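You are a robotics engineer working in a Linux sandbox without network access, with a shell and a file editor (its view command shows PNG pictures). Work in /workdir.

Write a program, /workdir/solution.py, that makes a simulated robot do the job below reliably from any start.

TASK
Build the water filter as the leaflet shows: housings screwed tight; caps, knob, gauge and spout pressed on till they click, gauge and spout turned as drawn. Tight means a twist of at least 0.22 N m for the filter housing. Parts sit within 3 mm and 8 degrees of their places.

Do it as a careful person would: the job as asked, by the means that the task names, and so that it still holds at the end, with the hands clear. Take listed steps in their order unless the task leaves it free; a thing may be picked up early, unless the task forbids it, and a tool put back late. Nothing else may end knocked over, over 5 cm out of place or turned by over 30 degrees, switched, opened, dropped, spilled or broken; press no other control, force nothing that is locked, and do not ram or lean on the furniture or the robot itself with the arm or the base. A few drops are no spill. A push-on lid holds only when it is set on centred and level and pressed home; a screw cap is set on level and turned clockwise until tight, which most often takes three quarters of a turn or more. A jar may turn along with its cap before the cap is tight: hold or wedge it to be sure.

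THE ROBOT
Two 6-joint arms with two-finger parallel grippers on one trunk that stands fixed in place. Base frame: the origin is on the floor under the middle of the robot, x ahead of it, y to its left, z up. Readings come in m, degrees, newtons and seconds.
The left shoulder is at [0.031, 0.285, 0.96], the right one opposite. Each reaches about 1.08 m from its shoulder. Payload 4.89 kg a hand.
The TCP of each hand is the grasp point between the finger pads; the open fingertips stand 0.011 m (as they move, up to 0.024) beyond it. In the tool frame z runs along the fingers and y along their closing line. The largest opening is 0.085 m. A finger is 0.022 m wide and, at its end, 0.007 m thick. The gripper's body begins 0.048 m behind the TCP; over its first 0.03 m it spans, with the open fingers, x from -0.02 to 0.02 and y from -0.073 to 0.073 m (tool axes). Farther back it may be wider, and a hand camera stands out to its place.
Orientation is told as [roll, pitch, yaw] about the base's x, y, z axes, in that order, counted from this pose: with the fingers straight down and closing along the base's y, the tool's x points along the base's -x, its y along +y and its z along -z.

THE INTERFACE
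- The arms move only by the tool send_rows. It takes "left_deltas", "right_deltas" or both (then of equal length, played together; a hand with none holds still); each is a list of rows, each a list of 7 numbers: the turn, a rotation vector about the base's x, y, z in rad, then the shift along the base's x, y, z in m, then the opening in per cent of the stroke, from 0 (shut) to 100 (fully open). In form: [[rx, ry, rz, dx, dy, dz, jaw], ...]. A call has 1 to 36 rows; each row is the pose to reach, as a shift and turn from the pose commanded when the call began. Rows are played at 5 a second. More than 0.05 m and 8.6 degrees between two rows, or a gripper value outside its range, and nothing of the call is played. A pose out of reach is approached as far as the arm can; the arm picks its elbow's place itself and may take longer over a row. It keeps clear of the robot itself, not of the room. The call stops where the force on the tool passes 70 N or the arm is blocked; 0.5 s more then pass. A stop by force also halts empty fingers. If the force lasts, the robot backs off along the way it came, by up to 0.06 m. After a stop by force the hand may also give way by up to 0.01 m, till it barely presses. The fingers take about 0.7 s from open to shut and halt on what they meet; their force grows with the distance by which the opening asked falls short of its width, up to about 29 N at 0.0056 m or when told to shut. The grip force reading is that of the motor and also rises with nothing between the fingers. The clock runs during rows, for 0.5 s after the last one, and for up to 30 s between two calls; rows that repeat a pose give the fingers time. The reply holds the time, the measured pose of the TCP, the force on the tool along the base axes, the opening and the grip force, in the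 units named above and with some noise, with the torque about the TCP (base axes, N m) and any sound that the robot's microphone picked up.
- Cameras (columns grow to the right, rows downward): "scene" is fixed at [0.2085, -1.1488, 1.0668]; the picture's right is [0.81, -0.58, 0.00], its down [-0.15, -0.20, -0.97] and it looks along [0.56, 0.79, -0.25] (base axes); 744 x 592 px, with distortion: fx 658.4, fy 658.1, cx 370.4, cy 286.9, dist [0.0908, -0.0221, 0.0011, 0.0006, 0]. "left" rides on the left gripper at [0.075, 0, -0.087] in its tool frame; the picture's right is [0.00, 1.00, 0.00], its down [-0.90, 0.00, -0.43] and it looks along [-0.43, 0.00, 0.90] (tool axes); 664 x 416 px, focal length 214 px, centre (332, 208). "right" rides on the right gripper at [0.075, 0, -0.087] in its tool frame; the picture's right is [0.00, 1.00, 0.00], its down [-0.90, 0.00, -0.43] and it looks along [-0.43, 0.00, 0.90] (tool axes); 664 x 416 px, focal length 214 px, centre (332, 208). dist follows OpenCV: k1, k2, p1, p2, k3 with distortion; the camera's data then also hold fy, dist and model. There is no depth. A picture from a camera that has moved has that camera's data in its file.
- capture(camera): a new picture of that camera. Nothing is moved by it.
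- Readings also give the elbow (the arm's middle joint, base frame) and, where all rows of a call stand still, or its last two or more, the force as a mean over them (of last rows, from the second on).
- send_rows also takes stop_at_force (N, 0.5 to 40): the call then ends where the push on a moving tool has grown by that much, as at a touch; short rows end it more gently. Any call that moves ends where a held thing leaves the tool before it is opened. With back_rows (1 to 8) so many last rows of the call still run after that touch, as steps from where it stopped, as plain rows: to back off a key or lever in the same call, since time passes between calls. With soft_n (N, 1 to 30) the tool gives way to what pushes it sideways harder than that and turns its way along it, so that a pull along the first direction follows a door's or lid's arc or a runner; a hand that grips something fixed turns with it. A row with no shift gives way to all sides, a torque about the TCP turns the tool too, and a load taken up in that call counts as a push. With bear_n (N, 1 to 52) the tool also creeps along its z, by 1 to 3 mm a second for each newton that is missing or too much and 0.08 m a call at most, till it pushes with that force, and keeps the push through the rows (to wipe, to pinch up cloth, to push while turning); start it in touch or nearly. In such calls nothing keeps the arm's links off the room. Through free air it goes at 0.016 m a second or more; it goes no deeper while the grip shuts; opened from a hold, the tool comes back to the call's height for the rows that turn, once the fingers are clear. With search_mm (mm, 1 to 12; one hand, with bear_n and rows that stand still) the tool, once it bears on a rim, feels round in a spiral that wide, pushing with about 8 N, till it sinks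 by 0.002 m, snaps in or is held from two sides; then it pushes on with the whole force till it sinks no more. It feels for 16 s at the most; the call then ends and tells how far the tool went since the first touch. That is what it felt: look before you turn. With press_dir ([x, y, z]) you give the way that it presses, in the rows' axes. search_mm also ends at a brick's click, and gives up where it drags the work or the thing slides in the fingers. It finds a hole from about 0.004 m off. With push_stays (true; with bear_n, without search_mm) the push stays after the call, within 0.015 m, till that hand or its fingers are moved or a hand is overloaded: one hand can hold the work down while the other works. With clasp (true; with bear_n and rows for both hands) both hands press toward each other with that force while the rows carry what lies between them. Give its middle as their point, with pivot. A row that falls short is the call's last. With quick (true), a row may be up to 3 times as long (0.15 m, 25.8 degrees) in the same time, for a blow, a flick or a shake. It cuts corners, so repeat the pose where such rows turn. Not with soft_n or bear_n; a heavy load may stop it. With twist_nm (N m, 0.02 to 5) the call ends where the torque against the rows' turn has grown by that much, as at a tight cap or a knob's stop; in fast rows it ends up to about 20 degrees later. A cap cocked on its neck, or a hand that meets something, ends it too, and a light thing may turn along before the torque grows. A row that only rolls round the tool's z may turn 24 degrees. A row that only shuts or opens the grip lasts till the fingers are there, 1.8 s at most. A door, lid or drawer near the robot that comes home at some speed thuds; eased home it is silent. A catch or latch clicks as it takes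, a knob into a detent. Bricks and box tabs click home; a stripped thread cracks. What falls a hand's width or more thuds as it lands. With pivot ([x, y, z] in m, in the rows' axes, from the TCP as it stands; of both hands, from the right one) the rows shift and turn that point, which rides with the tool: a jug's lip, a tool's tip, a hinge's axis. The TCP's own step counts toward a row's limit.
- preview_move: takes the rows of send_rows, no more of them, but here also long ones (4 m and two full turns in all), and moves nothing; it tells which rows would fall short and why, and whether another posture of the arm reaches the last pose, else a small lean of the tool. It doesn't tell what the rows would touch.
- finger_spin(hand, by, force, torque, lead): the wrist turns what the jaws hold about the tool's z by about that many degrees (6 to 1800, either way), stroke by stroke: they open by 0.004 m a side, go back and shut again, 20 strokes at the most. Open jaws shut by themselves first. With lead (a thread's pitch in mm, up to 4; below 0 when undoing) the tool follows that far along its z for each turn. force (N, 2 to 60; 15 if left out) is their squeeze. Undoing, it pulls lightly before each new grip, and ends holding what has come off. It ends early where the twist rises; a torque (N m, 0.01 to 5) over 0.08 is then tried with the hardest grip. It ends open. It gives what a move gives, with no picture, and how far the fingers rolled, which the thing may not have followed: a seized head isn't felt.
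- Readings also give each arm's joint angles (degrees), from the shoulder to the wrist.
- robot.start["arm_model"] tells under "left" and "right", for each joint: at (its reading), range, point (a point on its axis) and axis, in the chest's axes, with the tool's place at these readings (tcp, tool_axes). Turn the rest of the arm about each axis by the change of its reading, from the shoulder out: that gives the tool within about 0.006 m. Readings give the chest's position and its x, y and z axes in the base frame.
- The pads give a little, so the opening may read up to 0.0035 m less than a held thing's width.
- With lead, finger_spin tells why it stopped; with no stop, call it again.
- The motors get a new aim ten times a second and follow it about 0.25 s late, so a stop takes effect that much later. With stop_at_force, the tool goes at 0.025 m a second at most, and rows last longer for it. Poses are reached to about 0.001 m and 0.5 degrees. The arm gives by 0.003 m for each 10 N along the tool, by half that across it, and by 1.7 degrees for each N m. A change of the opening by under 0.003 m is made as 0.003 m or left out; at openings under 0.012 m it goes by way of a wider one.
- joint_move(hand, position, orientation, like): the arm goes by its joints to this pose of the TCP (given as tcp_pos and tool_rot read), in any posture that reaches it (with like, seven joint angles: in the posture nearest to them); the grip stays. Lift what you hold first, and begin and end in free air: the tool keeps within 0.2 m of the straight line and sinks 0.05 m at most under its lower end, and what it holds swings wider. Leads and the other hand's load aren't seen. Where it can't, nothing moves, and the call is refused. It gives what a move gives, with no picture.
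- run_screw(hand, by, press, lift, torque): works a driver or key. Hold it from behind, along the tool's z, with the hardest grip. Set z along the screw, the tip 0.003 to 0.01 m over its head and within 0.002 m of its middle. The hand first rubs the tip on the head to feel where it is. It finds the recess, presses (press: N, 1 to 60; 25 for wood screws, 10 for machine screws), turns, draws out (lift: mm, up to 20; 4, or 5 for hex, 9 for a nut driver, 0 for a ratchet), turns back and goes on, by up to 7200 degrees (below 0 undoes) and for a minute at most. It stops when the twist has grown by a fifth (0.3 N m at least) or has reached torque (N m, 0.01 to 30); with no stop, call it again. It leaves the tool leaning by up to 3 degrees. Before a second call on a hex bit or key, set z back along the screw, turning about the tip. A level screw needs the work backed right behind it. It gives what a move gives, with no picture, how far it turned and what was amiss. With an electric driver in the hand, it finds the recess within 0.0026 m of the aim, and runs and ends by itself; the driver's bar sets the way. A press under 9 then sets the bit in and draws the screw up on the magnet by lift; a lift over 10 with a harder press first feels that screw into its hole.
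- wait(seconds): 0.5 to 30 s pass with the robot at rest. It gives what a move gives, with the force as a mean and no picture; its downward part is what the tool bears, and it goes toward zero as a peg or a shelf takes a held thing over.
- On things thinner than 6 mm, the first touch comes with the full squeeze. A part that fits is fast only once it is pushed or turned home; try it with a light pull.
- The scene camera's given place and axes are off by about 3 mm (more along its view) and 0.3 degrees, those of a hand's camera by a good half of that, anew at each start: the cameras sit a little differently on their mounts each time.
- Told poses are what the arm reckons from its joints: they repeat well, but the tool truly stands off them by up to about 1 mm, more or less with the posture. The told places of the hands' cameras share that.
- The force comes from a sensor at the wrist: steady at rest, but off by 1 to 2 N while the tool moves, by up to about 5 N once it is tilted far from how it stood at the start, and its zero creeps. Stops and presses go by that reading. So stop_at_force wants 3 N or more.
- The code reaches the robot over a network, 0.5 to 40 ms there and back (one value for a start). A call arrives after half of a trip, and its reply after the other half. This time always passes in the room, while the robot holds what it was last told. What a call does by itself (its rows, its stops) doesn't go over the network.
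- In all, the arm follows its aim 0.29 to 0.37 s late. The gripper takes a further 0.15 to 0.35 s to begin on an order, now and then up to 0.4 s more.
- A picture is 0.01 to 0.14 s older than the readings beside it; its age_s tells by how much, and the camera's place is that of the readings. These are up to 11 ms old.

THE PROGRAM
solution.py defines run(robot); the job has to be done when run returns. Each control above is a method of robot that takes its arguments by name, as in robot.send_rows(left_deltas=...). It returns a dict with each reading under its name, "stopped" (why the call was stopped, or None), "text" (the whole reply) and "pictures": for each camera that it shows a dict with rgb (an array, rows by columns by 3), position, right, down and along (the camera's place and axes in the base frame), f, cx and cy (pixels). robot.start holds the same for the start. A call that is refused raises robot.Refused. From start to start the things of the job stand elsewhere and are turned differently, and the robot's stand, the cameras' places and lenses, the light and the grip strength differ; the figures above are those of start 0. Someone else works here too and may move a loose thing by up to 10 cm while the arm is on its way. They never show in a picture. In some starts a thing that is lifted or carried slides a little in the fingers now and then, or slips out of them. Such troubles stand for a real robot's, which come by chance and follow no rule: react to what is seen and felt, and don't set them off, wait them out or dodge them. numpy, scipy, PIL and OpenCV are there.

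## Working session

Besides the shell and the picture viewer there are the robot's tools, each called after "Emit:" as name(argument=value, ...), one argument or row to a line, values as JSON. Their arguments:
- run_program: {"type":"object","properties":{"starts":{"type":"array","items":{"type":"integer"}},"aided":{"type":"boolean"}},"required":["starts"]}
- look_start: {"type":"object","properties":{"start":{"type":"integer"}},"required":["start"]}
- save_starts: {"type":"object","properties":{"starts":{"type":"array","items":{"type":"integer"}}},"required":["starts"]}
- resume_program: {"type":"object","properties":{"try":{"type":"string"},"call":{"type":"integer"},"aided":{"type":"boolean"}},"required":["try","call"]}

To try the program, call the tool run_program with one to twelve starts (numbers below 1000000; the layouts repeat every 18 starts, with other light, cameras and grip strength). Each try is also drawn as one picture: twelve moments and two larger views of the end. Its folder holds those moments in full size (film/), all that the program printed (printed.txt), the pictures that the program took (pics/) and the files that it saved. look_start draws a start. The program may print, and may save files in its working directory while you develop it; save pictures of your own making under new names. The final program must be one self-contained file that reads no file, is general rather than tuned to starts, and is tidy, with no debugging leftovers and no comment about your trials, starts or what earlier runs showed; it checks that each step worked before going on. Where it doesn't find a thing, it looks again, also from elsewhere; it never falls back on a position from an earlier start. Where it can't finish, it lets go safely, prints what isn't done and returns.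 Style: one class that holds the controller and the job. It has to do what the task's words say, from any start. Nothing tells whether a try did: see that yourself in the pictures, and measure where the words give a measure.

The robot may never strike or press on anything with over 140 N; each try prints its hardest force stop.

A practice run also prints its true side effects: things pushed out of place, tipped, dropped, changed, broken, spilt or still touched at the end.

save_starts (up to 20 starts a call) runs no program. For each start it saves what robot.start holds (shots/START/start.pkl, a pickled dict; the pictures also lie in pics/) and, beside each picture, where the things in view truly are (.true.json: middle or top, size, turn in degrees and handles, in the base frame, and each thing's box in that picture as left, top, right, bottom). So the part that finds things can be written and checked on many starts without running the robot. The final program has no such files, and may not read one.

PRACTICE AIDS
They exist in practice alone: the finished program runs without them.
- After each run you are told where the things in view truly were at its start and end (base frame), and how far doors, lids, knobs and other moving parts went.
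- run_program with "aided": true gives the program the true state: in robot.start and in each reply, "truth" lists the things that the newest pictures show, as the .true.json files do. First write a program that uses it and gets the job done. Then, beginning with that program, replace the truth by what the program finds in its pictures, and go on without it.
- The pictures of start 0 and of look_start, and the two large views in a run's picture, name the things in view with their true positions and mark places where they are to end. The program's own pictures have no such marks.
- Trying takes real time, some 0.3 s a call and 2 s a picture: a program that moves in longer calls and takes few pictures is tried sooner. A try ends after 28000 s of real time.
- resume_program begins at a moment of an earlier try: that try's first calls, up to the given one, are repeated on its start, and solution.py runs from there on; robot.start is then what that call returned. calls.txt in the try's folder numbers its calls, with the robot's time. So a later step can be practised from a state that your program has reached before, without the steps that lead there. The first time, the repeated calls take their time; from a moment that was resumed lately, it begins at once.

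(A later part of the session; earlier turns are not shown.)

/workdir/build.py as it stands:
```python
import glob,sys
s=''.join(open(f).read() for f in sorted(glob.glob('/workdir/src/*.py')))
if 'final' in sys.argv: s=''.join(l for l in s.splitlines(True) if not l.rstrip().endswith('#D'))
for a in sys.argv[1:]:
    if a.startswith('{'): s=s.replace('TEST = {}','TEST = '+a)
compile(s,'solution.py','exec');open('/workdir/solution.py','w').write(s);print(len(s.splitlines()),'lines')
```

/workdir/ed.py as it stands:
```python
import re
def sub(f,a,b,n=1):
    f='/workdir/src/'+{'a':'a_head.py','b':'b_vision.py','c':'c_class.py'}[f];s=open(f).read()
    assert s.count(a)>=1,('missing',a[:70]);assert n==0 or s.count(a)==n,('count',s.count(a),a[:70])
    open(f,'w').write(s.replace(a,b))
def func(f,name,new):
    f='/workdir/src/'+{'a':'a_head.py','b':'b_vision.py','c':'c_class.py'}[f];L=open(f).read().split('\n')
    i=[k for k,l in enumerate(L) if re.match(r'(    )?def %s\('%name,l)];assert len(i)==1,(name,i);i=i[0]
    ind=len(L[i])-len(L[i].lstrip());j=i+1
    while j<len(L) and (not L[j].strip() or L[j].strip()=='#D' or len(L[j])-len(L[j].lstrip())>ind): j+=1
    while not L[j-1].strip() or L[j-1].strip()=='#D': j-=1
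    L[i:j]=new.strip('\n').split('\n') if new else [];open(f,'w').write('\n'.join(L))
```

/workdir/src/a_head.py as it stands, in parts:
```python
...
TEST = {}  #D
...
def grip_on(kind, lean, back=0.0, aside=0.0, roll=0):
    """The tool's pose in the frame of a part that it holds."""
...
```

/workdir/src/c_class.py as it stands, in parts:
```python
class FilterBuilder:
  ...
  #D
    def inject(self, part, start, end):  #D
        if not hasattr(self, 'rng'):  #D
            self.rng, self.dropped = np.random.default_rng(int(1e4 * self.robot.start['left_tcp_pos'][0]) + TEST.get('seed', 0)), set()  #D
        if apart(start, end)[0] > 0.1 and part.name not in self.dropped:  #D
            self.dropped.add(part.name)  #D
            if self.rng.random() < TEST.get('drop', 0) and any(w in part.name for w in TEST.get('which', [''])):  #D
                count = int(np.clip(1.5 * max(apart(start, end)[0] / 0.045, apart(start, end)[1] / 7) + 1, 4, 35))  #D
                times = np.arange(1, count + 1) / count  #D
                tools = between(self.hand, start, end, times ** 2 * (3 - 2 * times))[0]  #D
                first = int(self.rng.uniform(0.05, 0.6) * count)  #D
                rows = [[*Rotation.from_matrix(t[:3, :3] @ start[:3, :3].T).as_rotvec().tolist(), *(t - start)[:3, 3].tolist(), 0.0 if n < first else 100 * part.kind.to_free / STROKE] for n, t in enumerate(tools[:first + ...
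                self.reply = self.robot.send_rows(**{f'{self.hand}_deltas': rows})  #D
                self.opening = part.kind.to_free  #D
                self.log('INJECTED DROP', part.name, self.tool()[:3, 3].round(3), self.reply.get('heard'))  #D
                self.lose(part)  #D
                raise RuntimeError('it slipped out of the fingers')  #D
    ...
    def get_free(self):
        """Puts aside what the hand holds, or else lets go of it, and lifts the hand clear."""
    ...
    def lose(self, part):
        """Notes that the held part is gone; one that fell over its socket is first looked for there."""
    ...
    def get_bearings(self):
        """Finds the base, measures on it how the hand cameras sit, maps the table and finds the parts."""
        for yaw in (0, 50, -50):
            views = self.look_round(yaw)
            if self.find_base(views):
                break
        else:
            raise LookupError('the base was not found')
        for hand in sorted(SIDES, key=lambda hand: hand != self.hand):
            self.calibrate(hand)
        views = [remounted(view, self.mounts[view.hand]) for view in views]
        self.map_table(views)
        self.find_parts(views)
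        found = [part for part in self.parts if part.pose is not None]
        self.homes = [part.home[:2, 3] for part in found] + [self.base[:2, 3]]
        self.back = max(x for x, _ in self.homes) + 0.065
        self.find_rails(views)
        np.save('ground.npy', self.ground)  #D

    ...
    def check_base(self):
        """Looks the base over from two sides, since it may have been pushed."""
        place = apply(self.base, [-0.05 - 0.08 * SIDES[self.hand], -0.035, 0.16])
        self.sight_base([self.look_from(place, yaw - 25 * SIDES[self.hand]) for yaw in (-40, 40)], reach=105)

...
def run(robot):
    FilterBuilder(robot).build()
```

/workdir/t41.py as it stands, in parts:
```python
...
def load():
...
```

```bash
cd /workdir && python3 - <<'E'
from ed import *
sub('c','''        """Finds the base, measures on it how the hand cameras sit, maps the table and finds the parts."""
''','''        """Finds the base, measures on it how the hand cameras sit, maps the table and finds the parts."""
        if 'state' in TEST: return self.restore()  #D
''')
sub('c','''    def inject(self, part, start, end):  #D
''','''    def restore(self):  #D
        import base64, pickle, zlib  #D
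        d, poses, done = pickle.loads(zlib.decompress(base64.b64decode(TEST['state'])))  #D
        vars(self).update({k: np.array(v) if k in ('base', 'tops', 'ground') else v for k, v in d.items()})  #D
        self.mounts = {k: np.array(v) for k, v in self.mounts.items()}  #D
        self.rails, self.homes, self.truth = [np.array(r) for r in self.rails], [np.array(r) for r in self.homes], None  #D
        for part, place in zip(self.parts, poses): part.pose = part.home = np.array(place)  #D
        for part in self.parts[:done]: part.state, part.pose = 'done', self.base @ part.seat  #D
        part = self.parts[done]  #D
        part.grip = grip_on(part.kind, 0)  #D
        self.lose(part)  #D
        np.save('ground.npy', self.ground)  #D
        self.get_free()  #D
        self.check_base()  #D
  #D
    def inject(self, part, start, end):  #D
''')
import pickle,zlib,base64,numpy as np,subprocess
d,P=pickle.load(open('runs/028_start2024/state.pkl','rb'))
def L(v):
    if isinstance(v,np.ndarray): return v.tolist()
    if isinstance(v,dict): return {k:L(x) for k,x in v.items()}
    if isinstance(v,list): return [L(x) for x in v]
    return float(v)
s=base64.b64encode(zlib.compress(pickle.dumps((L(d),L(P),9),protocol=2),9)).decode()
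print(len(s));open('st2024.txt','w').write(s)
print(subprocess.run(['python3','build.py',repr({'state':s,'only':['housing'],'until':1500})],capture_output=True,text=True))
E
ls runs/028_start2024 | head; sed -n 1,5p runs/028_start2024/calls.txt
```

```text
16120
CompletedProcess(args=['python3', 'build.py', "{'state': 'eNrt2gm41vPe7/FVKGGT2JpMZSg0ogwhUa3mNGhAUVtJiVZFKkUZQogyhwhFGkWlZEVFlKHIUGo3h2QWCj2/f+vZ2//+7fOc9aznOntvzvPa13Wu87ru773yr7VWfdb7nOsKD8rJqthu96ysrM6d+nTJKdQhp3DFDjm7VczOnbl180slFuzMrv3lx+XLPPjOFdlZ//m/7Nob33+wZ9G5xbp0yNk9vPFv9//8iJ9/e2PunCodJnY6rWh44x4Vf3v5t1/oq79h06wWW248dFZ4Y5H/0xv/4SO6dPnPZ/5Lj5yi2bU/K9OuybqsG9rtEV7rdkXPLn1y9uyQUyz8RvaqmF17/WGTR9591lPZue+P6XX941eNDP+RvZOXK9Y4cuvQQ7NzPz5k2eftxjUKL++TvFxt0h31K16WnbvmnYfXTT+4T3j5T+HljdV7Vvh0WIvs2u8svvXCO5cPCC/vm7w8YGPdV9bfm1371afO6172oV7h5f3Cyxs2zR23vOmC7Nrv11vVd+y0yeHl4uHldS82qNdv8Irs2suXfnh/zevah5f3T/6TRX6e2PGcaeHXbjvlozZVaoSXSyQvN1+8ZGxuv+zaC1/u+2b/F68KLx8QXt7ce1bj59ZeE37tZWdtHN+iZnj5wOTluQfceuS55bNrL23z6LsP/DgqvPzn8PIne6zq8WDLXtm1X5v9yEE1S/4QXj4oee5+t49aN2h1+M13WnhzzXMGhZdLJv/J5/ev3H7Gt9m56xu9N7/zlnPCy6WSl5eNXV3u14bZuRve/qH0qm0Vwsulk1+kR9GhRd6slp27vE3PgUM/6BFeLpO83HtOrWsXLM3O/XB7t1IVmi4PL5dNHnDhtqmdxj8Y/pNPbBw94viO4eWDk5dvuu7EYfufGv6TH3T/bH7V6eHlQ5KX58xcdMH28CTLi6/ZcWmDV8LLh1b8+1feb19ZXXZ9znt3uvSyPjmHdcg5PHzOy4X/Uz75JBQ/qVWtPf6UnfvBlxWfnj6tcvhFa1183sET9wy/1hHJ7+qTR8d2PLVkuH91a78Oj9VM349M7i8X+3rIFeXD/evP6xW968z0/ajk/kCfM594olK4f9usxLQhDdP3o5N7zscjXvuoZrh/N2XN+Tmt0vcKyb1RvdVb9j0z3LftP3mPTh3S94rJvfyUKvue3Sjcf+gzcEqLrun7MclX045Sg6pf3Trcf1zesH2dXun7scn93SFLWk/qGO7bTyq5W/X+6ftxyf2ZLWX7resW7jvu3zCp3PXpe6XkfkPr7qNL9gn3n7c/23b/29L3ysn9grkvvNRkULj/esF1hQrdm75XSe41Kuy5dsiwcN/5UtMJXz+avldNPj/7nf9CqWNywv221c/81Ht8+l4t+f1vXrhnrY4Dw/2OM/s/3nlq+l49uc+r0rbjqJvCfcTY7KYtZ6fvxyf3++8bN2TRneF+1+4H/nDWgvT9hF2fn6zvn/glfEF+MLLLuseOfzN9PzG5N+xed9HxT4T7qNemNi7/QfpeI7mXe3fUlksmh/s9xwz6vsSa9L1m8vvfftr6fR+aFe73Dm88pvBn6ftJyX3ZuOOrL30l3O/bWrrBN9+l7yfv+vzsN+TcIkvC/YFmm75Z90v6fkpyv/7qd66u9UG4Pzj1uYfeLZq+n5rcz1932Ohea8P9oRJD688vnr7XSu4nNr78pSe3hPvDfZt/Nb1M+n5a8vnZe/8Zl/61S/gWfOyymW1O3St9Pz35/a8fuMftB4a/95ePfevGrGMPTN/PSO5zNrSe2rB/uD9RreWEMoek77WT+91NH3938A3h/uTIw1vvVSF9PzO5Xzbjm23T7wj3cd9u/WV7tfS9TnKvd/hZpT+5P9yfOnfO+M9OTd/PSu6H3HLX6YeMDfenZ97SYkXd9P3s5Pf//TdrLmo5MdyfKd1mxxtN0/e6yf2tC6peP2xGuE8ceOSTs9um7/WS+7iFg8e9OC/cJ338TfMJF6Xv9ZP7tVXefP3rxeE+5Yzcnx7snr5nJ/e29x+89ejl4T710dsfv7Vv+t4guVcrdFnx8/8a7s8WPr/pgEHpe8Pk87NXzYOzd3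s93GuXf2H0jhvS90bJ73/dmB7dT3433M+8YVi9LXek7413fX72nH17z1XhXmdT6y9X3p++N0nuo3oXmzr2k3A/u0H5BxY/lr43Te49VrZ794Nvwr3u01+dPeeZ9L1Zcq9bd/wP+/wc7vX3nrv1mefS9+bJ/eBJP5Q5q0i4Z/ccft/ol9L3c3Z9fkrWP71f8XBv8Hb7OsNfS99bJPc3r7vnoollwr1R9aO3DFyavrdM7k9+uuH6tUeGe+OR393TY2X63iq5D251wviDqoR7k+9eqX3+hvS9dXJv8+LQNxqfEu7N2oz4tPEX6fu5yb3qUUu3Xnd2uDef1WFUrR9+u4c3tAn/CLVNPkml5m68u+712bmreg4v0W3NxvQv0i75Q/i6wokz+98e7pd/vqbEOxn/kfbJ/fU7r18xOXyRr+rVbNKL835M389L7o/9tOyX9eGLfFXO1IFdpxVK389P7gP+Ur5cqfBFvqpPiYbFH9s7fb8gubdcklO3afgiX9W370Gz7/pz+t4huR9XY94lQ8MX+aorl2+4eMih6XvH5L7bmP1unflGuPc76dl9cyqm7xcmf0gf79lx0ufvhfvVD1w7q1P19P2i5P5czqSl5cIQWdV/R9POLWql752S+20rfv6uzafhPrBD2X3qZHwTd07uXeo2KTk87IRV17z0yYzqzdL3vyT30yeNPnXeL+E++PAZF5Vrl75fnHx+Sq5rnNNtc7jvXefAyWMvTN+7JL+/rxo/ePfDX4f7PmPXtRvZLX3vmtwXPffpzGXhi3zVvrtPLTy0d/p+ya7Pz6Enr9wzfJGv2q/roIm9r0nfuyX3/sOG/Xp6+CJfVXxR4zadb0zfL03uLb76oFzv8EW+qsSxpbNajkjfuyf3Y887uu748EW+6oDhmyaclfFN3CO5F55/5SUfhy/yVQdufa718WPT98uSP5+VlRYM3//kcD+o+ZBfy09M33sm9+n3HjC5/lnhXnJa86dKPJ++X57ch+/svHRg03AvfcAhLQvnpu9XJPeLu037bmrbcC/T97Md3yxK33sl99OWFSq5sVO4l31/1pPrlqXvyVfThgPubzD/0JXZuSsPe/vwvS99JX3vnfz+Pi9036ZWG8O9XLWtz7dfkr73Se4Lum8udvOX4V5+5JwLGy5P3/sm94feq1lp7vZwP+K7W4qd8tf0/crkfuXpNzb/dvdwP6pNm+nHfJK+X5Xcm457r0/FfcP96FlHdij9TfreL7kfXfyIezuUCveKpb8pWuzn9P3q5Pf/a//eL4wMI3PlMQNzp27fI33vn9zfX/fyx6+Fkbny2FW3n/fZfun7gOQ+pUnxnT+HkbmyUu3zd19RKn0fmNyHPX/REdXrhHvlxypOfqN8+n5Ncr/o0Cn1uzYO96qFt7WbXSl9H5TcTx7266Wjzw33ahcvKDyhRvo+OPn8lHhx8qNn187OXTH3xvItjjstfb82+f1vOeqX+VeHHx1WvLTpyx1l66fv1yX3+SOabJrUKtznNZj75N7npO9DkvvoHx8qti6M2BUvTxjebEf79H1ocu/baUvlkmHErpi/T7sft/wlfb8+uTdZfOo5TXqH+4LLjx678rL0/YbkftSJt/QZck24L3z7uyaLr0rfb0x+/788/OG9M8LIXPFa9Ze3zbk2fb9p1+enaIUXtoSRuWLRqBGPPnNL+j4suU/uddWqw8PIXPH69x0ajR6Vvt+c3G/66NWsc8PIXLG47bHfDX8ofb8luV949p+PuHVKuC+Z9eMjA8el77cm95MmXlw/94Vwf6vMqw16TMn4R2h4+EfotuSTVK5ms88/Cz+Rrb26//dzTpmX/kVuT/4QfhrzSPHDwjfZ2v7Hfnxn9YXp+x27fv7bc+sJrTcl95XzuxzzRvo+IrlP6H1am1u+CvcBt004tdzb6fudyX3oyuH9XwrfZGsHnn7XfqXfTd/vSu7n113x0He7J/cv+m3Y/8P0fWRyP2HyMfOOCd9ka68Z0/GFYqvS91HJfZ+SV6/vGL7J1g46p94dhdal73cnf0gbrltUZFT4Jls7uFClzj9tTt/v2fVz+Wclj1lUKbk/e8BJX29J3+9N7ve06trkl5PC/drO2/f59Kv0/b7k3vPF53sdH77J1l53wJq1a79P3+9P7vWP3n3UJY2T+4LXZny0PX1/IPn8HH7ec2/sVyPcs1tvW10mY+k9mPz+flyw29a64ZtsbYM9Vk0vMTR9H53cl1ZuVbx/o+Q+Y8HNew1L3x9K7k/fO/aEyeEnxbUNL3mmQ+GMn+QeTu5Ddn7dZn34JlvbqNTI6tvvSt8fSe7nXXrmgFLdkvvr/Yt8c0/6Pia5H79sxMNNwzfZ2sYDLlz52YPp+6PJfe9aq+cNDd9ka5scV3/qujHp+2PJn8/6Jy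uvn3lTcv+48o0rnkjfx+76/Ow7qMjn4ZtsbdPbDzxv2dPp++PJ/e5+S44tNzrcm52+o+obk9L3J5L7ZWvLNm3zZHL/Yt3urzybvj+Z3Os16t5rePgmW9t8zKKPZs9M38cln5+Diz9bduEx2blrWoz++bbBVdP38cnv77sBhc7YfkK4t2yyvtNVJ6bvTyX3JevP6Vz19OT+yxs1Lz8lfX86uT/ZZMyNFzcI91aTp+3d9fT0fUJyH/T8F0890DLcW19435qOZ6XvzyT3NoedvvitC8L93OKDn2+Tnb5PTO5Vbr7ty926JveXu9zarEn6PmlXgPr64xIn9wr3Nr2bXFi/Rfo+Ofnz+ev5x9XoOSDc2x5xwolnnJu+T0nuMxcMaDf2huT+XpliNc9L36cm9zsrvz7wgxHh3u7GrNVVMkbWtOTe7b5SY/Z5INzb19g8/eiL0/dnk3udrEteqfN4ct/01s2HXpq+T08+P2VrlPzx0zCi1xx+1S9TOn6evj+X/P6+feSSgw+9L9zLVdhwQ5uv0/fnd31+is6o3eqx5P7h4vbNtqXvM5L7Ezl7dL45jOg15W95tkr9Hen7zOR+zYrWN84NI3rNEac+sNsZO9P3Wcn93LMff+qbecl9y7UfnrR7+v5Ccq888ZslFcKIXnPkQ10nVS2Wvs/e9fk5qM6XF4QRveaopk2HVtg3fZ+T/PmsvvauEnetTu6/ntj2sAPS9xeT+4xP1tR4Nfwkt+boKWUrlSyZvs9N7iNaVm23I/wkt6bCRYUL7Xdw+v5Scr9kzuBrqoURvaZi8U/eL1oufc9N7mce+eaYrkWT+8tvT9h5dOofoS7timRlZfW84srL+/bJmTco5+WKecHu0ku69c15pUPO/Irho5pWv/3AMUkfOnt52W2TJmTnvj3lq/cWvlAtO3fh3Zf3HnDG4uza038dPXbxIWuza+dMqXP4hMfvyOu/l3Xp2jdnQYechUkanLJfr7GbO2fPy6paq1GR3Huz5+226LYtQ5pdmp07r2+zo055cnZ27TlHFSo5e1ar7NpjSlUqfXPPwl2u3PXL9L2iV5+cVzvkvBb+vVxU8e81GgAAAAAAAAAAoEuHnNcVIwAAAAAAAAAAyChGbyhGAAAAAAAAAACQUYwWK0YAAAAAAAAAAJBRjJYoRgAAAAAAAAAAkFGM3lSMAAAAAAAAAAAgoxi9pRgBAAAAAAAAAEBGMXpbMQIAAAAAAAAAgIxi9I5iBAAAAAAAAAAAGcVoqWIEAAAAAAAAAAAZxWiZYgQAAAAAAAAAABnF6F3FCAAAAAAAAAAAMorRe4oRAAAAAAAAAABkFKPlihEAAAAAAAAAAGQUo/cVIwAAAAAAAAAAyChGHyhGAAAAAAAAAACQUYw+VIwAAAAAAAAAACCjGH2kGAEAAAAAAAAAQEYxWqEYAQAAAAAAAABARjFaqRgBAAAAAAAAAEBGMfpYMQIAAAAAAAAAgIxitEoxAgAAAAAAAACAjGK0WjECAAAAAAAAAICMYvRXxQgAAAAAAAAAADKK0RrFCAAAAAAAAAAAMorRWsUIAAAAAAAAAAAyitE6xQgAAAAAAAAAADKK0XrFCAAAAAAAAAAAMorRBsUIAAAAAAAAAAAyitFGxQgAAAAAAAAAADKK0SbFCAAAAAAAAAAAMorRZsUIAAAAAAAAAAAyitEnihEAAAAAAAAAAGQUo08VIwAAAAAAAAAAyChGnylGAAAAAAAAAACQUYy2KEYAAAAAAAAAAJBRjD5XjAAAAAAAAAAAIKMYbVWMAAAAAAAAAAAgoxh9oRgBAAAAAAAAAEBGMfpSMQIAAAAAAAAAgIxi9JViBAAAAAAAAAAAGcXoa8UIAAAAAAAAAAAyitE3ihEAAAAAAAAAAGQUo28VIwAAAAAAAAAAyChG3ylGAAAAAAAA8D/D5sL7NJzdscZ/D/7EAP5Ixeh7xQgAAAAAAEDX+RfA5wLgj1SMtilGAADGnW0IAADgn36rAAAyitEPihEA/G+bKmAbAgAAGEtWAQDkU4x+VIwArAYA2xAAAEw1sAoAIKMY/aQYAZghALYhAAAYVGAVAEBGMdquGAEYOAC2IQAAmD1gHgBARjHaoRgBmE4AJiEAgHECYB4AQEYx+lkxAjDKAExCAAATAsA8AICMYvSLYgRg7gGYhAAAVgGAeQAAGcXoV8UIwDYEMAkBAKwCAPMAADKK0U7FCMA2BDAJAQCsAgDzAADSxah3VqGsLNEIwDwEsAoBAKwCAPMAADKiUSHRCMA8BLAKAQCsAgDzAADiaFRYNAIwDwGsQgAAqwDAPACAOBrtJhoBmIcAViEAgHkAYB4AQByNdheNAKxCAKsQAMA8ALATACCORnuIRgBWIYAxCABgHgDYCQAQR6MiohGAVQ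hgDAIAmAcAdgIAxNGoqGgEYBUCGIMAAOYBgJ0AAHE02lM0ArAKAYxBAADzAMBOAIA4GhUTjQCsQgBjEADAPACwEwAgjkZ7iUYAViGAMQgAYB4A2AkAEEejvUUjAKsQwBgEADAPAOwEAIij0T6iEYBVCGAMAgCYBwB2AgDE0ehPohGAVQhgDAIA2AkAdgIAxNFoX9EIwBgEMAYBAOwEAIMBAOJotJ9oBGAMAtiAAAB2AoDBAABxNCouGgEYgwA2IACAnQBgMABAHI32F40AjEEAGxAAwE4AMBgAII5GJUQjAGMQwAYEALATAAwGAIij0QGiEYAxCGADAgDYCQAGAwDE0ehA0QjAGASwAQEA7AQAgwEA4mj0Z9EIwBgEsAEBAOwEAIMBAOJodJBoBGAMAtiAAAB2AoDBAABxNCopGgEYgwA2IACAwQBgMABAHI1KiUYANiCADQgAYDAAWA4AEEej0qIRgA0IYPoBABgMAJYDAMTRqIxoBGADAph+AAAGA4DlAABxNCorGgHYgAA2IACAwQBgMABAHI0OFo0AbEAAGxAAwGAAMBgAII5Gh4hGAMYggA0IAGAnABgMABBHo0NFIwBjEMAGBACwEwAMBgCIo9FhohGAMQhgAwIA2AkABgMAxNHocNEIwBgEsAEBAOwEAIMBAOJoVE40AjAGAWxAAAA7AcBgAIA4GpUXjQCMQQAbEADAYAAwGAAgjkZHiEYANiCADQgAYDAAWA4AEEejI0UjABsQwPQDADAYACwHAIij0VGiEYANCGD6AQAYDACWAwDE0eho0QjABgQw/QAADAYAywEA4mhUQTQCsAEBTD8AAIMBwHIAgDgaVRSNAGxAANMPAMBgALAcACCORseIRgA2IIDpBwBgMABYDgAQR6NjRSMAGxDA9AMAMBgALAcAiKPRcaIRgA0IYPoBABgMAJYDAMTRqJJoBGADAph+AACWA4DlAABxNKosGgGYfgCmHwCA5QBgQgBAHI2qiEYAph+AxQcAYDkAmBAAEEejqqIRgOkHYPEBAFgOACYEAMTRqJpoBGD6AVh8AACWA4AJAQBxNKouGgGYfgAWHwCA5QBgQgBAHI2OF40ATD8Aiw8AwHIAMCEAII5GJ4hGAKYfgMUHAGA5AJgQABBHoxNFIwDTD8DiAwCwHABMCACIo1EN0QjA9AOw+AAALAcAEwIA4mhUUzQCMP0ALD4AABMCwIQAgDganSQaAVh8ABYfAIAJAWBLAEAcjU4WjQAsPgBDDwDAhACwJQAgjkaniEYAFh+AoQcAYEIA2BIAEEejU0UjAIsPwNADADAhAGwJAIijUS3RCMDiAzD0AABMCABbAgDiaHSaaARg8QEYegAAJgSALQEAcTQ6XTQCsPgADD0AABMCwDwAgDganSEaAVh8AFYhAIAJAeAfcQCIo1Ft0QjA4gOwNwEATAjwTy0AQByNzhSNACw+sAEBAMCWAP+sAwDE0aiOaARg6Fk0AAAAtgRYRAAAcTQ6SzQCAAAAABCNpB0AAIij0dmiEQAAAACAaCTtAABAHI3qikYAAAAAAKKRtAMAAHE0qicaAQAAAAD8QaORPzEAAPgnRqP6ohEAAAAAAAAAAMTRKFs0AgAAAAAAAACAOBo1EI0AAAAAAAAAACCORg1FIwAAAAAAAAAAiKNRI9EIAAAAAAAAAADiaNRYNAIAAAAAAAAAgDgaNRGNAAAAAAAAAAAgjkZNRSMAAAAAAAAAAIijUTPRCAAAAAAAAAAA4mjUXDQCAAAAAAAAAIA4Gp0jGgEAAAAAAAAAQByNWohGAAAAAAAAAAAQR6OWohEAAAAAAAAAAMTRqJVoBAAAAAAAAAAAcTRqLRoBAAAAAAAAAEAcjc4VjQAAAAAAAAAAII5GbUQjAAAAAAAAAACIo1Fb0QgAAAAAAAAAAOJo1E40AgAAAAAAAACAOBq1F40AAAAAAAAAACCORueJRgAAAAAAAAAAEEej80UjAAAAAAAAAACIo9EFohEAAAAAAAAAAMTRqINoBAAAAAAAAAAAcTTqKBoBAAAAAAAAAEAcjS4UjQAAAAAAAAAAII5GF4lGAAAAAAAAAAAQR6NOohEAAAAAAAAAAMTRqLNoBAAAAAAAAAAAcTT6i2gEAAAAAAAAAABxNLpYNAIAAAAAAAAAgDgadRGNAAAAAAAAAAAgjkZdRSMAAAAAAAAAAIij0SWiEQAAAAAAAAAAxNGom2gEAAAAAAAAAABxNLpUNAIAAAAAAAAAgDgadReNAAAAAAAAAAAgjkY9RCMAAAAAAAAAAIij0WWiEQAAAAAAAAAAxNGop2gEAAAAAAAAAABxNLpcNAIAAAAAAAAAgDgaXSEaAQAAAAAAAABAHI16iUYAAAAAAAAAABBHoxzRCAAAAAAAAAAA4m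jUWzQCAAAAAAAAAIA4GvURjQAAAAAAAAAAII5GfUUjAAAAAAAAAACIo9GVohEAAAAAAAAAAMTR6CrRCAAAAAAAAAAA4mjUTzQCAAAAAAAAAIA4Gl0tGgEAAAAAAAAAQByN+otGAAAAAAAAAAAQR6MBohEAAAAAAAAAAMTRaKBoBAAAAAAAAAAAcTS6RjQCAAAAAAAAAIA4Gg0SjQAAAAAAAAAAII5Gg0UjAAAAAAAAAACIo9G1ohEAAAAAAAAAAMTR6DrRCAAAAAAAAAAA4mg0RDQCAAAAAAAAAIA4Gg0VjQAAAAAAAAAAII5G14tGAAAAAAAAAAAQR6MbRCMAAAAAAAAAAIij0Y2iEQAAAAAAAAAAxNHoJtEIAAAAAAAAAADiaDRMNAIAAAAAAAAAgDga3SwaAQAAAAAAAABAHI1uEY0AAAAAAAAAACCORreKRgAAAAAAAAAAEEej4aIRAAAAAAAAAADE0eg20QgAAAAAAAAAAOJodLtoBAAAAAAAAAAAcTS6QzQCAAAAAAAAAIA4Go0QjQAAAAAAAAAAII5Gd4pGAAAAAAAAAAAQR6O7RCMAAAAAAAAAAIij0UjRCAAAAAAAAAAA4mg0SjQCAAAAAAAAAIA4Gt0tGgEAAAAAAAAAQByN7hGNAAAAAAAAAAAgjkb3ikYAAAAAAAAAABBHo/tEIwAAAAAAAAAAiKPR/aIRAAAAAAAAAADE0egB0QgAAAAAAAAAAOJo9KBoBAAAAAAAAAAAmdGoS7siWVlZl/S+4srLL+49ulBWVofeDyUVqUPvh8UkAAAAAAAAAACI/38gPSIaAQAAAAAAAABAHI3GiEYAAAAAAAAAABBHo0dFIwAAAAAAAAAAiKPRY6IRAAAAAAAAAADE0WisaAQAAAAAAAAAAHE0elw0AgAAAAAAAACAOBo9IRoBAAAAAAAAAEAcjZ4UjQAAAAAAAAAAII5G40QjAAAAAAAAAACIo9F40QgAAAAAAAAAAOJo9JRoBAAAAAAAAAAAcTR6WjQCAAAAAAAAAIA4Gk0QjQAAAAAAAAAAII5Gz4hGAAAAAAAAAAAQR6OJohEAAAAAAAAAAMTRaJJoBAAAAAAAAAAAcTSaLBoBAAAAAAAAAEAcjaaIRgAAAAAAAAAAEEejqaIRAAAAAAAAAADE0WiaaAQAAAAAAAAAAHE0elY0AgAAAAAAAACAOBpNF40AAAAAAAAAACCORs+JRgAAAAAAAAAAEEej50UjAAAAAAAAAACIo9EM0QgAAAAAAAAAAOJoNFM0AgAAAAAAAACAOBrNEo0AAAAAAAAAACCORi+IRgAAAAAAAAAAEEej2aIRAAAAAAAAAADE0WiOaAQAAAAAAAAAAHE0elE0AgAAAAAAAACAOBrNFY0AAAAAAAAAACCORi+JRgAAAAAAAAAAEEejXNEIAAAAAAAAAADiaDRPNAIAAAAAAAAAgDgavSwaAQAAAAAAAABAHI1eEY0AAAAAAAAAACCORvNFIwAAAAAAAAAAiKPRAtEIAAAAAAAAAADiaLRQNAIAAAAAAAAAgDgavSoaAQAAAAAAAABAHI1eE40AAAAAAAAAACCORotEIwAAAAAAAAAAiKPR66IRAAAAAAAA/I+xufA+DWd3rPHfgz8xgD9SNHpDNAIAAAAAAJB2/jXwuQD4I0WjxaIRAIB9Zx4CAAD4p98qAIA4Gi0RjQDgf+FaAfMQAADAWLIKACCfaPSmaARgOACYhwAAYKqBVQAAcTR6SzQCsEQAzEMAADCowCoAgDgavS0aAdg4AOYhAACYPWAeAEAcjd4RjQCsJwCrEADAOAEwDwAgjkZLRSMAuwzAKgQAMCEAzAMAiKPRMtEIwOIDsAoBAKwCAPMAAOJo9K5oBGAeAliFAABWAYB5AABxNHpPNAIwDwGsQgAAqwDAPACAOBotF40AzEMAqxAAwCoAMA8AII5G74tGAOYhgFUIAGAVAJgHABBHow9EIwDzEOCPsgo3P/xs5X3b7O6vHQCwCgDMAwD4F0SjD0UjAPMQ4A8Xjf4F8DcbAJgHAKIRwP/2aPSRaARgFQKIRnIUAJgHAOoRAMTRaIVoBGAVAohG/5/BX8sA5gGAaAQA/w+i0UrRCMAqBBCNQJcCMA8ARCMAiKPRx6IRgFUIIBqBHAVgHgCIRgAQR6NVohGAVQggGoEuBWAeAIhGABBHo9WiEYBVCCAaAehSYB4AiEYAEEejv4pGAFYhgGgEIEeBeQAgGgFAHI3WiEYAViHA73wMSgUAupR5AGAnAMC/IRqtFY0ArEIA0QgAdCnzAEA0AoA4Gq0TjQCsQgDRCADkKDsBQDQCgDgarReNAIxBANEIAPQkOwFAPQKAOBptEI0AjEEA0QgARCM7AUA0AoA4Gm0UjQCMQQDRCABEIz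sBQDQCgDgabRKNAIxBANEIAEQjOwFANAKAOBptFo0AjEEA0QgARCM7AUA0AoA4Gn0iGgEYgwCiEQCIRnYCgGgEAHE0+lQ0AjAGAUQjANCK7AQA0QgA4mj0mWgEYAwC/D43oJ93AUA0AjAYAODfGY22iEYAxiCAaAQAopGdACAaAUAcjT4XjQCMQQDRCABEI4MBQDQCgDgabRWNAGxAANEIAEQjgwFAPQKAOBp9IRoB2IAAohEAiEYGA4BoBABxNPpSNAKwAQFEIwAQjQwGANEIAOJo9JVoBGADAvw+N6CfdwFANAIwGADg3xmNvhaNAGxAANEIAEQjgwFANAKAOBp9IxoBGIMAohEAiEZ2AoBoBABxNPpWNAIwBgFEIwAQjewEANEIAOJo9J1oBGAMAohGAKAV2QkAohEAxNHoe9EIwBgE+F1tQD/vAoBoBGAw+LEC4HcRjbaJRgDGIIBoBACikZ0AIBoBQByNfhCNAIxBANEIAEQjgwFANAKAOBr9KBoB2IAAohEAiEYGA4B6BABxNPpJNAKwAQFEIwAQjQwGANEIAOJotF00ArABAUQjABCNDAYA0QgA4mi0QzQCsAEBRCMAEI0MBgDRCADiaPSzaARgAwKIRgAgGhkMAKIRAMTR6BfRCMAGBBCNAEA0MhgARCMAiKPRr6IRgA0IIBoBgFZkMACIRgAQR6OdohGADQggGgGAaGQwAIhGABBHo6zCohGADQjwO5h+ft4FANEIAEQjgN9XNCokGgHYgACiEQCIRpYDgGgEAHE0KiwaAZh+AKIRAIhGlgOAegQAcTTaTTQCMP0ARCMAEI0sBwDRCADiaLS7aARg+gGIRgAgGlkOAKIRAMTRaA/RCMD0AxCNAEA0shwARCMAiKNREdEIwPQDEI0AQDSyHABEIwCIo1FR0QjA9AP4nS8+PwoDgGgEYEL4QQPg3xCN9hSNAEw/AIvPT9sAopHlAGBCAEAcjYqJRgCmH4DFJ0cBaEWWA4AJAQBxNNpLNAIw/QAsPl0KQDSyHABMCACIo9HeohGA6Qdg8YEuBaKRCQFgQgBAHI32EY0ALD4Aiw/kKBCNTAgAWwIA4mj0J9EIwOIDMPRAlwLRyIQAsCUAII5G+4pGABYfgKEHIEeJRiYEgC0BAHE02k80ArD4AAw9AF1KNDIhAGwJAIijUXHRCMDiAzD0AHQp0ciEALAlACCORvuLRgAWH4ChBwB/6BxlQgDYEgDwT4lGJUQjAIsPwNADgD90lzIhAMwDAPinRKMDRCMAiw/AKgQAMCEA/CMOAHE0OlA0ArD4AOxNAAATAvxTCwAQR6M/i0YAFh/YgAAAYEuAf9YBAOJodJBoBGDoWTQAAAC2BFhEAABxNCopGgEAAAAAiEbSDgAAxNGolGgEAAAAACAaSTsAABBHo9KiEQAAAACAaCTtAABAHI3KiEYAAAAAAH/QaORPDAAA/onRqKxoBAAAAAAAAAAAcTQ6WDQCAAAAAAAAAIA4Gh0iGgEAAAAAAAAAQByNDhWNAAAAAAAAAAAgjkaHiUYAAAAAAAAAABBHo8NFIwAAAAAAAAAAiKNROdEIAAAAAAAAAADiaFReNAIAAAAAAAAAgDgaHSEaAQAAAAAAAABAHI2OFI0AAAAAAAAAACCORkeJRgAAAAAAAAAAEEejo0UjAAAAAAAAAACIo1EF0QgAAAAAAAAAAOJoVFE0AgAAAAAAAACAOBodIxoBAAAAAAAAAEAcjY4VjQAAAAAAAAAAII5Gx4lGAAAAAAAAAAAQR6NKohEAAAAAAAAAAMTRqLJoBAAAAAAAAAAAcTSqIhoBAAAAAAAAAEAcjaqKRgAAAAAAAAAAEEejaqIRAAAAAAAAAADE0ai6aAQAAAAAAAAAAHE0Ol40AgAAAAAAAACAOBqdIBoBAAAAAAAAAEAcjU4UjQAAAAAAAAAAII5GNUQjAAAAAAAAAACIo1FN0QgAAAAAAAAAAOJodJJoBAAAAAAAAAAAcTQ6WTQCAAAAAAAAAIA4Gp0iGgEAAAAAAAAAQByNThWNAAAAAAAAAAAgjka1RCMAAAAAAAAAAIij0WmiEQAAAAAAAAAAxNHodNEIAAAAAAAAAADiaHSGaAQAAAAAAAAAAHE0qi0aAQAAAAAAAABAHI3OFI0AAAAAAAAAACCORnVEIwAAAAAAAAAAiKPRWaIRAAAAAAAAAADE0ehs0QgAAAAAAAAAAOJoVFc0AgAAAAAAAACAOBrVE40AAAAAAAAAACCORvVFIwAAAAAAAAAAiKNRtmgEAAAAAAAAAABxNGogGgEAAAAAAAAAQByNGopGAAAAAAAAAAAQR6NGohEAAAAAAAAAAMTRqLFoBAAAAAAAAAAAcTRqIhoBAAAAAAAAAEAcjZqKRgAAAAAAAAAAEE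ejZqIRAAAAAAAAAADE0ai5aAQAAAAAAAAAAHE0Okc0AgAAAAAAAACAOBq1EI0AAAAAAAAAACCORi1FIwAAAAAAAAAAiKNRK9EIAAAAAAAAAADiaNRaNAIAAAAAAAAAgDganSsaAQAAAAAAAABAHI3aiEYAAAAAAAAAABBHo7aiEQAAAAAAAAAAxNGonWgEAAAAAAAAAABxNGovGgEAAAAAAAAAQByNzhONAAAAAAAAAAAgjkbni0YAAAAAAAAAABBHowtEIwAAAAAAAAAAiKNRB9EIAAAAAAAAAADiaNRRNAIAAAAAAAAAgDgaXSgaAQAAAAAAAABAHI0uEo0AAAAAAAAAACCORp1EIwAAAAAAAAAAiKNRZ9EIAAAAAAAAAADiaPQX0QgAAAAAAAAAAOJodLFoBAAAAAAAAAAAcTTqIhoBAAAAAAAAAEAcjbqKRgAAAAAAAAAAEEejS0QjAAAAAAAAAACIo1E30QgAAAAAAAAAAOJodKloBAAAAAAAAAAAcTTqLhoBAAAAAAAAAEAcjXqIRgAAAAAAAAAAEEejy0QjAAAAAAAAAACIo1FP0QgAAAAAAAAAAOJodLloBAAAAAAAAAAAcTS6QjQCAAAAAAAAAIDMaNTlyg69eyXZqEPvnLz/q3deRPoqa9f/srOyYtRef9jkkXef9VSXDr377Hrvb5d/+KDc98f0uv7xq0aG9/bNfO8/flDtzbUuPu/giXuG9175X7z3Hz6oS3jzVXnP3S//565Y48itQw8NH3J1vs/98SHLPm83rlF4b/8CPPeAgjz3wLznvib/56426Y76FS8LHzIo3+de887D66Yf3Ce8d3ABnvvagjz3dXnPPSTf595YvWeFT4e1CB8yNL/nrv3O4lsvvHP5gPDe6/N/7sL7NJzdsUZ47w0Fee4b8577pvyfe8DGuq+svzd8yLB8n/vVp87rXvahXuG9NxfguW8pyHPfmvfcw/N97g2b5o5b3nRB+JDb8n3u9+ut6jt22uTw3tsL8Nx3FOS5R+Q99535Pve6FxvU6zd4RfiQu/J97uVLP7y/5nXtw3tHFuC5RxXkue/Oe+578v++LPLzxI7nTAsfcm/+X99tp3zUpkryLPcV4LnvL8hzP5D33A/m/9zNFy8Zm9svfMjofJ974ct93+z/4lXhvQ8V4LkfLshzP5L33GPyfe7NvWc1fm7tNeFDHs3/63vZWRvHt6gZ3vtYAZ57bEGe+/G8534i/+eee8CtR55bPnzIk/k+99I2j777wI+jwnvHFeC5xxfkuZ/Ke+6n833uT/ZY1ePBlsnfbRPyfe7XZj9yUM2SP4T3PlOA555YkOeelPfck/P/+7vf7aPWDVodPmRK/v/Od1p4c81zBoX3Ti3Ac08ryHM/m/fc0/P/vnx+/8rtZ3wbPuS5fJ97faP35nfeck547/P5Pvdv/w+EMwry3DPznntW/s+9bOzqcr82DB/yQr7PveHtH0qv2lYhvHd2AZ57TkGe+8W8556b99xf7ty5ds7ietm5NQsNu2p1u53pr5MeRYcWebNa+JCX8t77t7f8/YN+e+7lbXoOHPpBj/De3P/qucMHJf9Lf53MK8hzv5z33K/k//Xde06taxcsDR8yP98/7w+3dytVoeny8N4FBfj6XliQ534177lf+9ufd8Wjxla/Kjv39s4HfFGsa6X034MLt03tNP7B8CGL8t77t7f8/YNS35dPbBw94viO4b2vF+C53yjIcy/Oe+4luz4md+WmF/8687Nfs3M/XzLs2q9vqZF+7puuO3HY/qeGD3kz77n/9pa/f1Dq+/KD7p/Nrzo9vPet//tzF0p/fb9dkOd+J++5l+Y995c7Lzxz1vBy2bVv3jZt6Owv2mfndnrj7Kdu6Lg0PPecmYsu2J78fbIs7703z9jZ/P1nDg8f9P3g5kNvm5+d+3Sln46dNn5l+PouvmbHpQ1eCe99N++9XSdd1H38YcXDW47Zu+2oVneET9K2EnWubr1f+HWLlvli06bc8N73/vvP3aVxsWG9l4f3V/kPdaE91w==',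 'only': ['housing'], 'until': 1500}"], returncode=0, stdout='1802 lines\n', stderr='')
calls.txt
film
film.png
pics
printed.txt
solution.py
state.pkl
1 2.2 s send_rows
2 2.3 s capture
3 4.2 s send_rows
4 4.2 s capture
5 6.3 s send_rows
```

Emit:
resume_program(
  try="028_start2024",
  call=249,
  aided=true,
)

```text
start 2024: the program ran to its end; ended at 979 s after 185 calls; force stops 0; side effects: none; picture: runs/029_start2024/film.png
truly, at the start (base frame, m): water filter base middle [0.682, -0.106, 0.736], turned -95.0 degrees; seal ring middle [0.601, -0.525, 0.728], turned 1.0 degrees; sediment cartridge middle [0.662, 0.263, 0.764], turned -174.0 degrees; centring ring middle [0.585, 0.341, 0.724], turned -174.0 degrees; seal ring middle [0.6, -0.44, 0.728], turned 1.0 degrees; carbon cartridge middle [0.671, 0.177, 0.764], turned -174.0 degrees; centring ring middle [0.594, 0.255, 0.724], turned -174.0 degrees; seal ring middle [0.599, -0.354, 0.728], turned 1.0 degrees; mineral cartridge middle [0.652, 0.348, 0.764], turned -174.0 degrees; centring ring middle [0.603, 0.17, 0.724], turned -174.0 degrees; drip tray middle [0.744, -0.448, 0.73], turned 1.0 degrees; drip grid middle [0.736, -0.62, 0.727], turned 116.0 degrees; filter housing middle [0.732, 0.357, 0.771], turned -174.0 degrees; drain cap middle [0.672, -0.444, 0.727], turned 1.0 degrees; filter housing middle [0.741, 0.271, 0.771], turned -174.0 degrees; drain cap middle [0.616, -0.603, 0.719], turned -108.0 degrees
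truly, at the end (base frame, m): water filter base middle [0.683, -0.106, 0.736], turned -95.0 degrees; seal ring middle [0.708, -0.131, 0.74], turned 95.0 degrees; sediment cartridge middle [0.724, 0.031, 0.783], turned -169.0 degrees; centring ring middle [0.724, 0.031, 0.821], turned -169.0 degrees; seal ring middle [0.715, -0.05, 0.74], turned 91.0 degrees; carbon cartridge middle [0.716, -0.051, 0.783], turned -169.0 degrees; centring ring middle [0.717, -0.051, 0.821], turned -169.0 degrees; seal ring middle [0.723, 0.031, 0.74], turned 94.0 degrees; mineral cartridge middle [0.709, -0.132, 0.783], turned -165.0 degrees; centring ring middle [0.709, -0.133, 0.821], turned -169.0 degrees; drip tray middle [0.744, -0.448, 0.73], turned 1.0 degrees; drip grid middle [0.736, -0.62, 0.727], turned 116.0 degrees; filter housing middle [0.723, 0.031, 0.795], turned -139.0 degrees; drain cap middle [0.672, -0.444, 0.727], turned 1.0 degrees; filter housing middle [0.716, -0.05, 0.795], turned -156.0 degrees; drain cap middle [0.616, -0.603, 0.719], turned -108.0 degrees
Not done: white cap, black cap, blue cap, gauge, knob, drip tray, drip grid, spout.
```

```bash
cd /workdir; grep -E "==|SETB|GAVE|rearr|plan|search|sight3|make room|\*|END" runs/029_start2024/log.txt | cut -c1-210 | head -70
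```

```text
 441.2     1 == housing 1
 454.7     3    search housing 1 [(0.68, 0, [719.0, 317.0, 771.0])]
 474.1     7    sight3 0.71 [719.4 317.5 771. ] tilt 0.0 yaw 0.1 err [ 0.4 -0.5  0. ] yaw -176 tilt 0
 474.1     7    plan left cost 0.3 lean 0 yaw -40 -> 5 [ 0.   0.  96.6] gaps 12 16
 505.2     7    * None stopped in row 26 (left hand): the force on the tool changed by as muc
 628.7     8    * None stopped in row 21 (left hand): the torque grew by the amount asked; th
 643.7     8 == housing 2
 647.8     8    plan left cost 0.2 lean 0 yaw -0 -> 25 [ 0.   0.  96.6] gaps 12 13
 670.2     9    * None stopped in row 26 (left hand): the force on the tool changed by as muc
 795.0     9    * None stopped in row 21 (left hand): the torque grew by the amount asked; th
 807.5     9 == housing 3
 811.6     9    plan left cost 0.2 lean 0 yaw -0 -> 25 [ 0.   0.  96.6] gaps 1000 13
 833.8    10    * None stopped in row 26 (left hand): the force on the tool changed by as muc
 959.6    10    * None stopped in row 21 (left hand): the torque grew by the amount asked; th
 978.5    10 END ['white cap', 'black cap', 'blue cap', 'gauge', 'knob', 'drip tray', 'drip grid', 'spout']
```

View /workdir/runs/029_start2024/film.png

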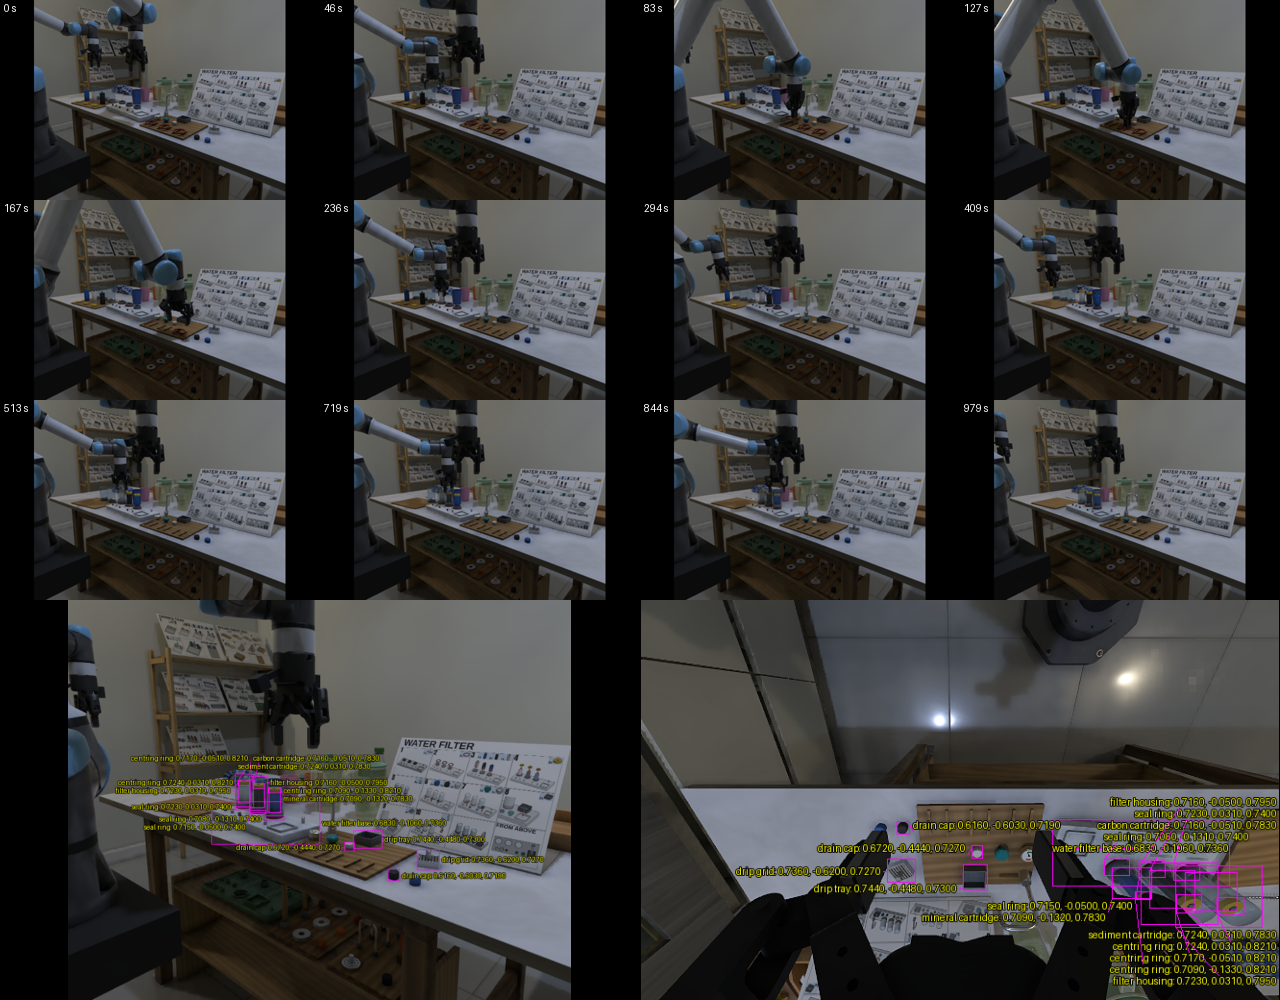

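Emit:
resume_program(
  try="028_start2024",
  call=250,
  aided=true,
)

```text
start 2024: the program ran to its end; ended at 1454 s after 302 calls; force stops 0; side effects: none; picture: runs/030_start2024/film.png
truly, at the start (base frame, m): water filter base middle [0.682, -0.106, 0.736], turned -95.0 degrees; seal ring middle [0.601, -0.525, 0.728], turned 1.0 degrees; sediment cartridge middle [0.662, 0.263, 0.764], turned -174.0 degrees; centring ring middle [0.585, 0.341, 0.724], turned -174.0 degrees; seal ring middle [0.6, -0.44, 0.728], turned 1.0 degrees; carbon cartridge middle [0.671, 0.177, 0.764], turned -174.0 degrees; centring ring middle [0.594, 0.255, 0.724], turned -174.0 degrees; seal ring middle [0.599, -0.354, 0.728], turned 1.0 degrees; mineral cartridge middle [0.652, 0.348, 0.764], turned -174.0 degrees; centring ring middle [0.603, 0.17, 0.724], turned -174.0 degrees; drip tray middle [0.744, -0.448, 0.73], turned 1.0 degrees; drip grid middle [0.736, -0.62, 0.727], turned 116.0 degrees; filter housing middle [0.732, 0.357, 0.771], turned -174.0 degrees; drain cap middle [0.672, -0.444, 0.727], turned 1.0 degrees; filter housing middle [0.741, 0.271, 0.771], turned -174.0 degrees; drain cap middle [0.616, -0.603, 0.719], turned -108.0 degrees
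truly, at the end (base frame, m): water filter base middle [0.684, -0.121, 0.736], turned -98.0 degrees; seal ring middle [0.709, -0.148, 0.74], turned 93.0 degrees; sediment cartridge middle [0.731, 0.013, 0.783], turned -169.0 degrees; centring ring middle [0.731, 0.013, 0.821], turned -165.0 degrees; seal ring middle [0.72, -0.067, 0.74], turned 88.0 degrees; carbon cartridge middle [0.72, -0.068, 0.783], turned -172.0 degrees; centring ring middle [0.72, -0.068, 0.821], turned -172.0 degrees; seal ring middle [0.731, 0.013, 0.74], turned 91.0 degrees; mineral cartridge middle [0.709, -0.149, 0.783], turned -168.0 degrees; centring ring middle [0.71, -0.149, 0.821], turned -172.0 degrees; drip tray middle [0.744, -0.448, 0.73], turned 1.0 degrees; drip grid middle [0.736, -0.62, 0.727], turned 116.0 degrees; filter housing middle [0.731, 0.014, 0.795], turned 163.0 degrees; drain cap middle [0.672, -0.444, 0.727], turned 1.0 degrees; filter housing middle [0.709, -0.149, 0.795], turned -76.0 degrees; drain cap middle [0.616, -0.603, 0.719], turned -108.0 degrees
housing 2: there is no way to grip it.
housing 2: there is no way to grip it.
housing 2: there is no way to grip it.
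housing 2: there is no way to grip it.
housing 2: there is no way to grip it.
housing 2: there is no way to grip it.
GAVE UP housing 2 the housing 2 could not be fitted
Not done: housing 2, white cap, black cap, blue cap, gauge, knob, drip tray, drip grid, spout.
```

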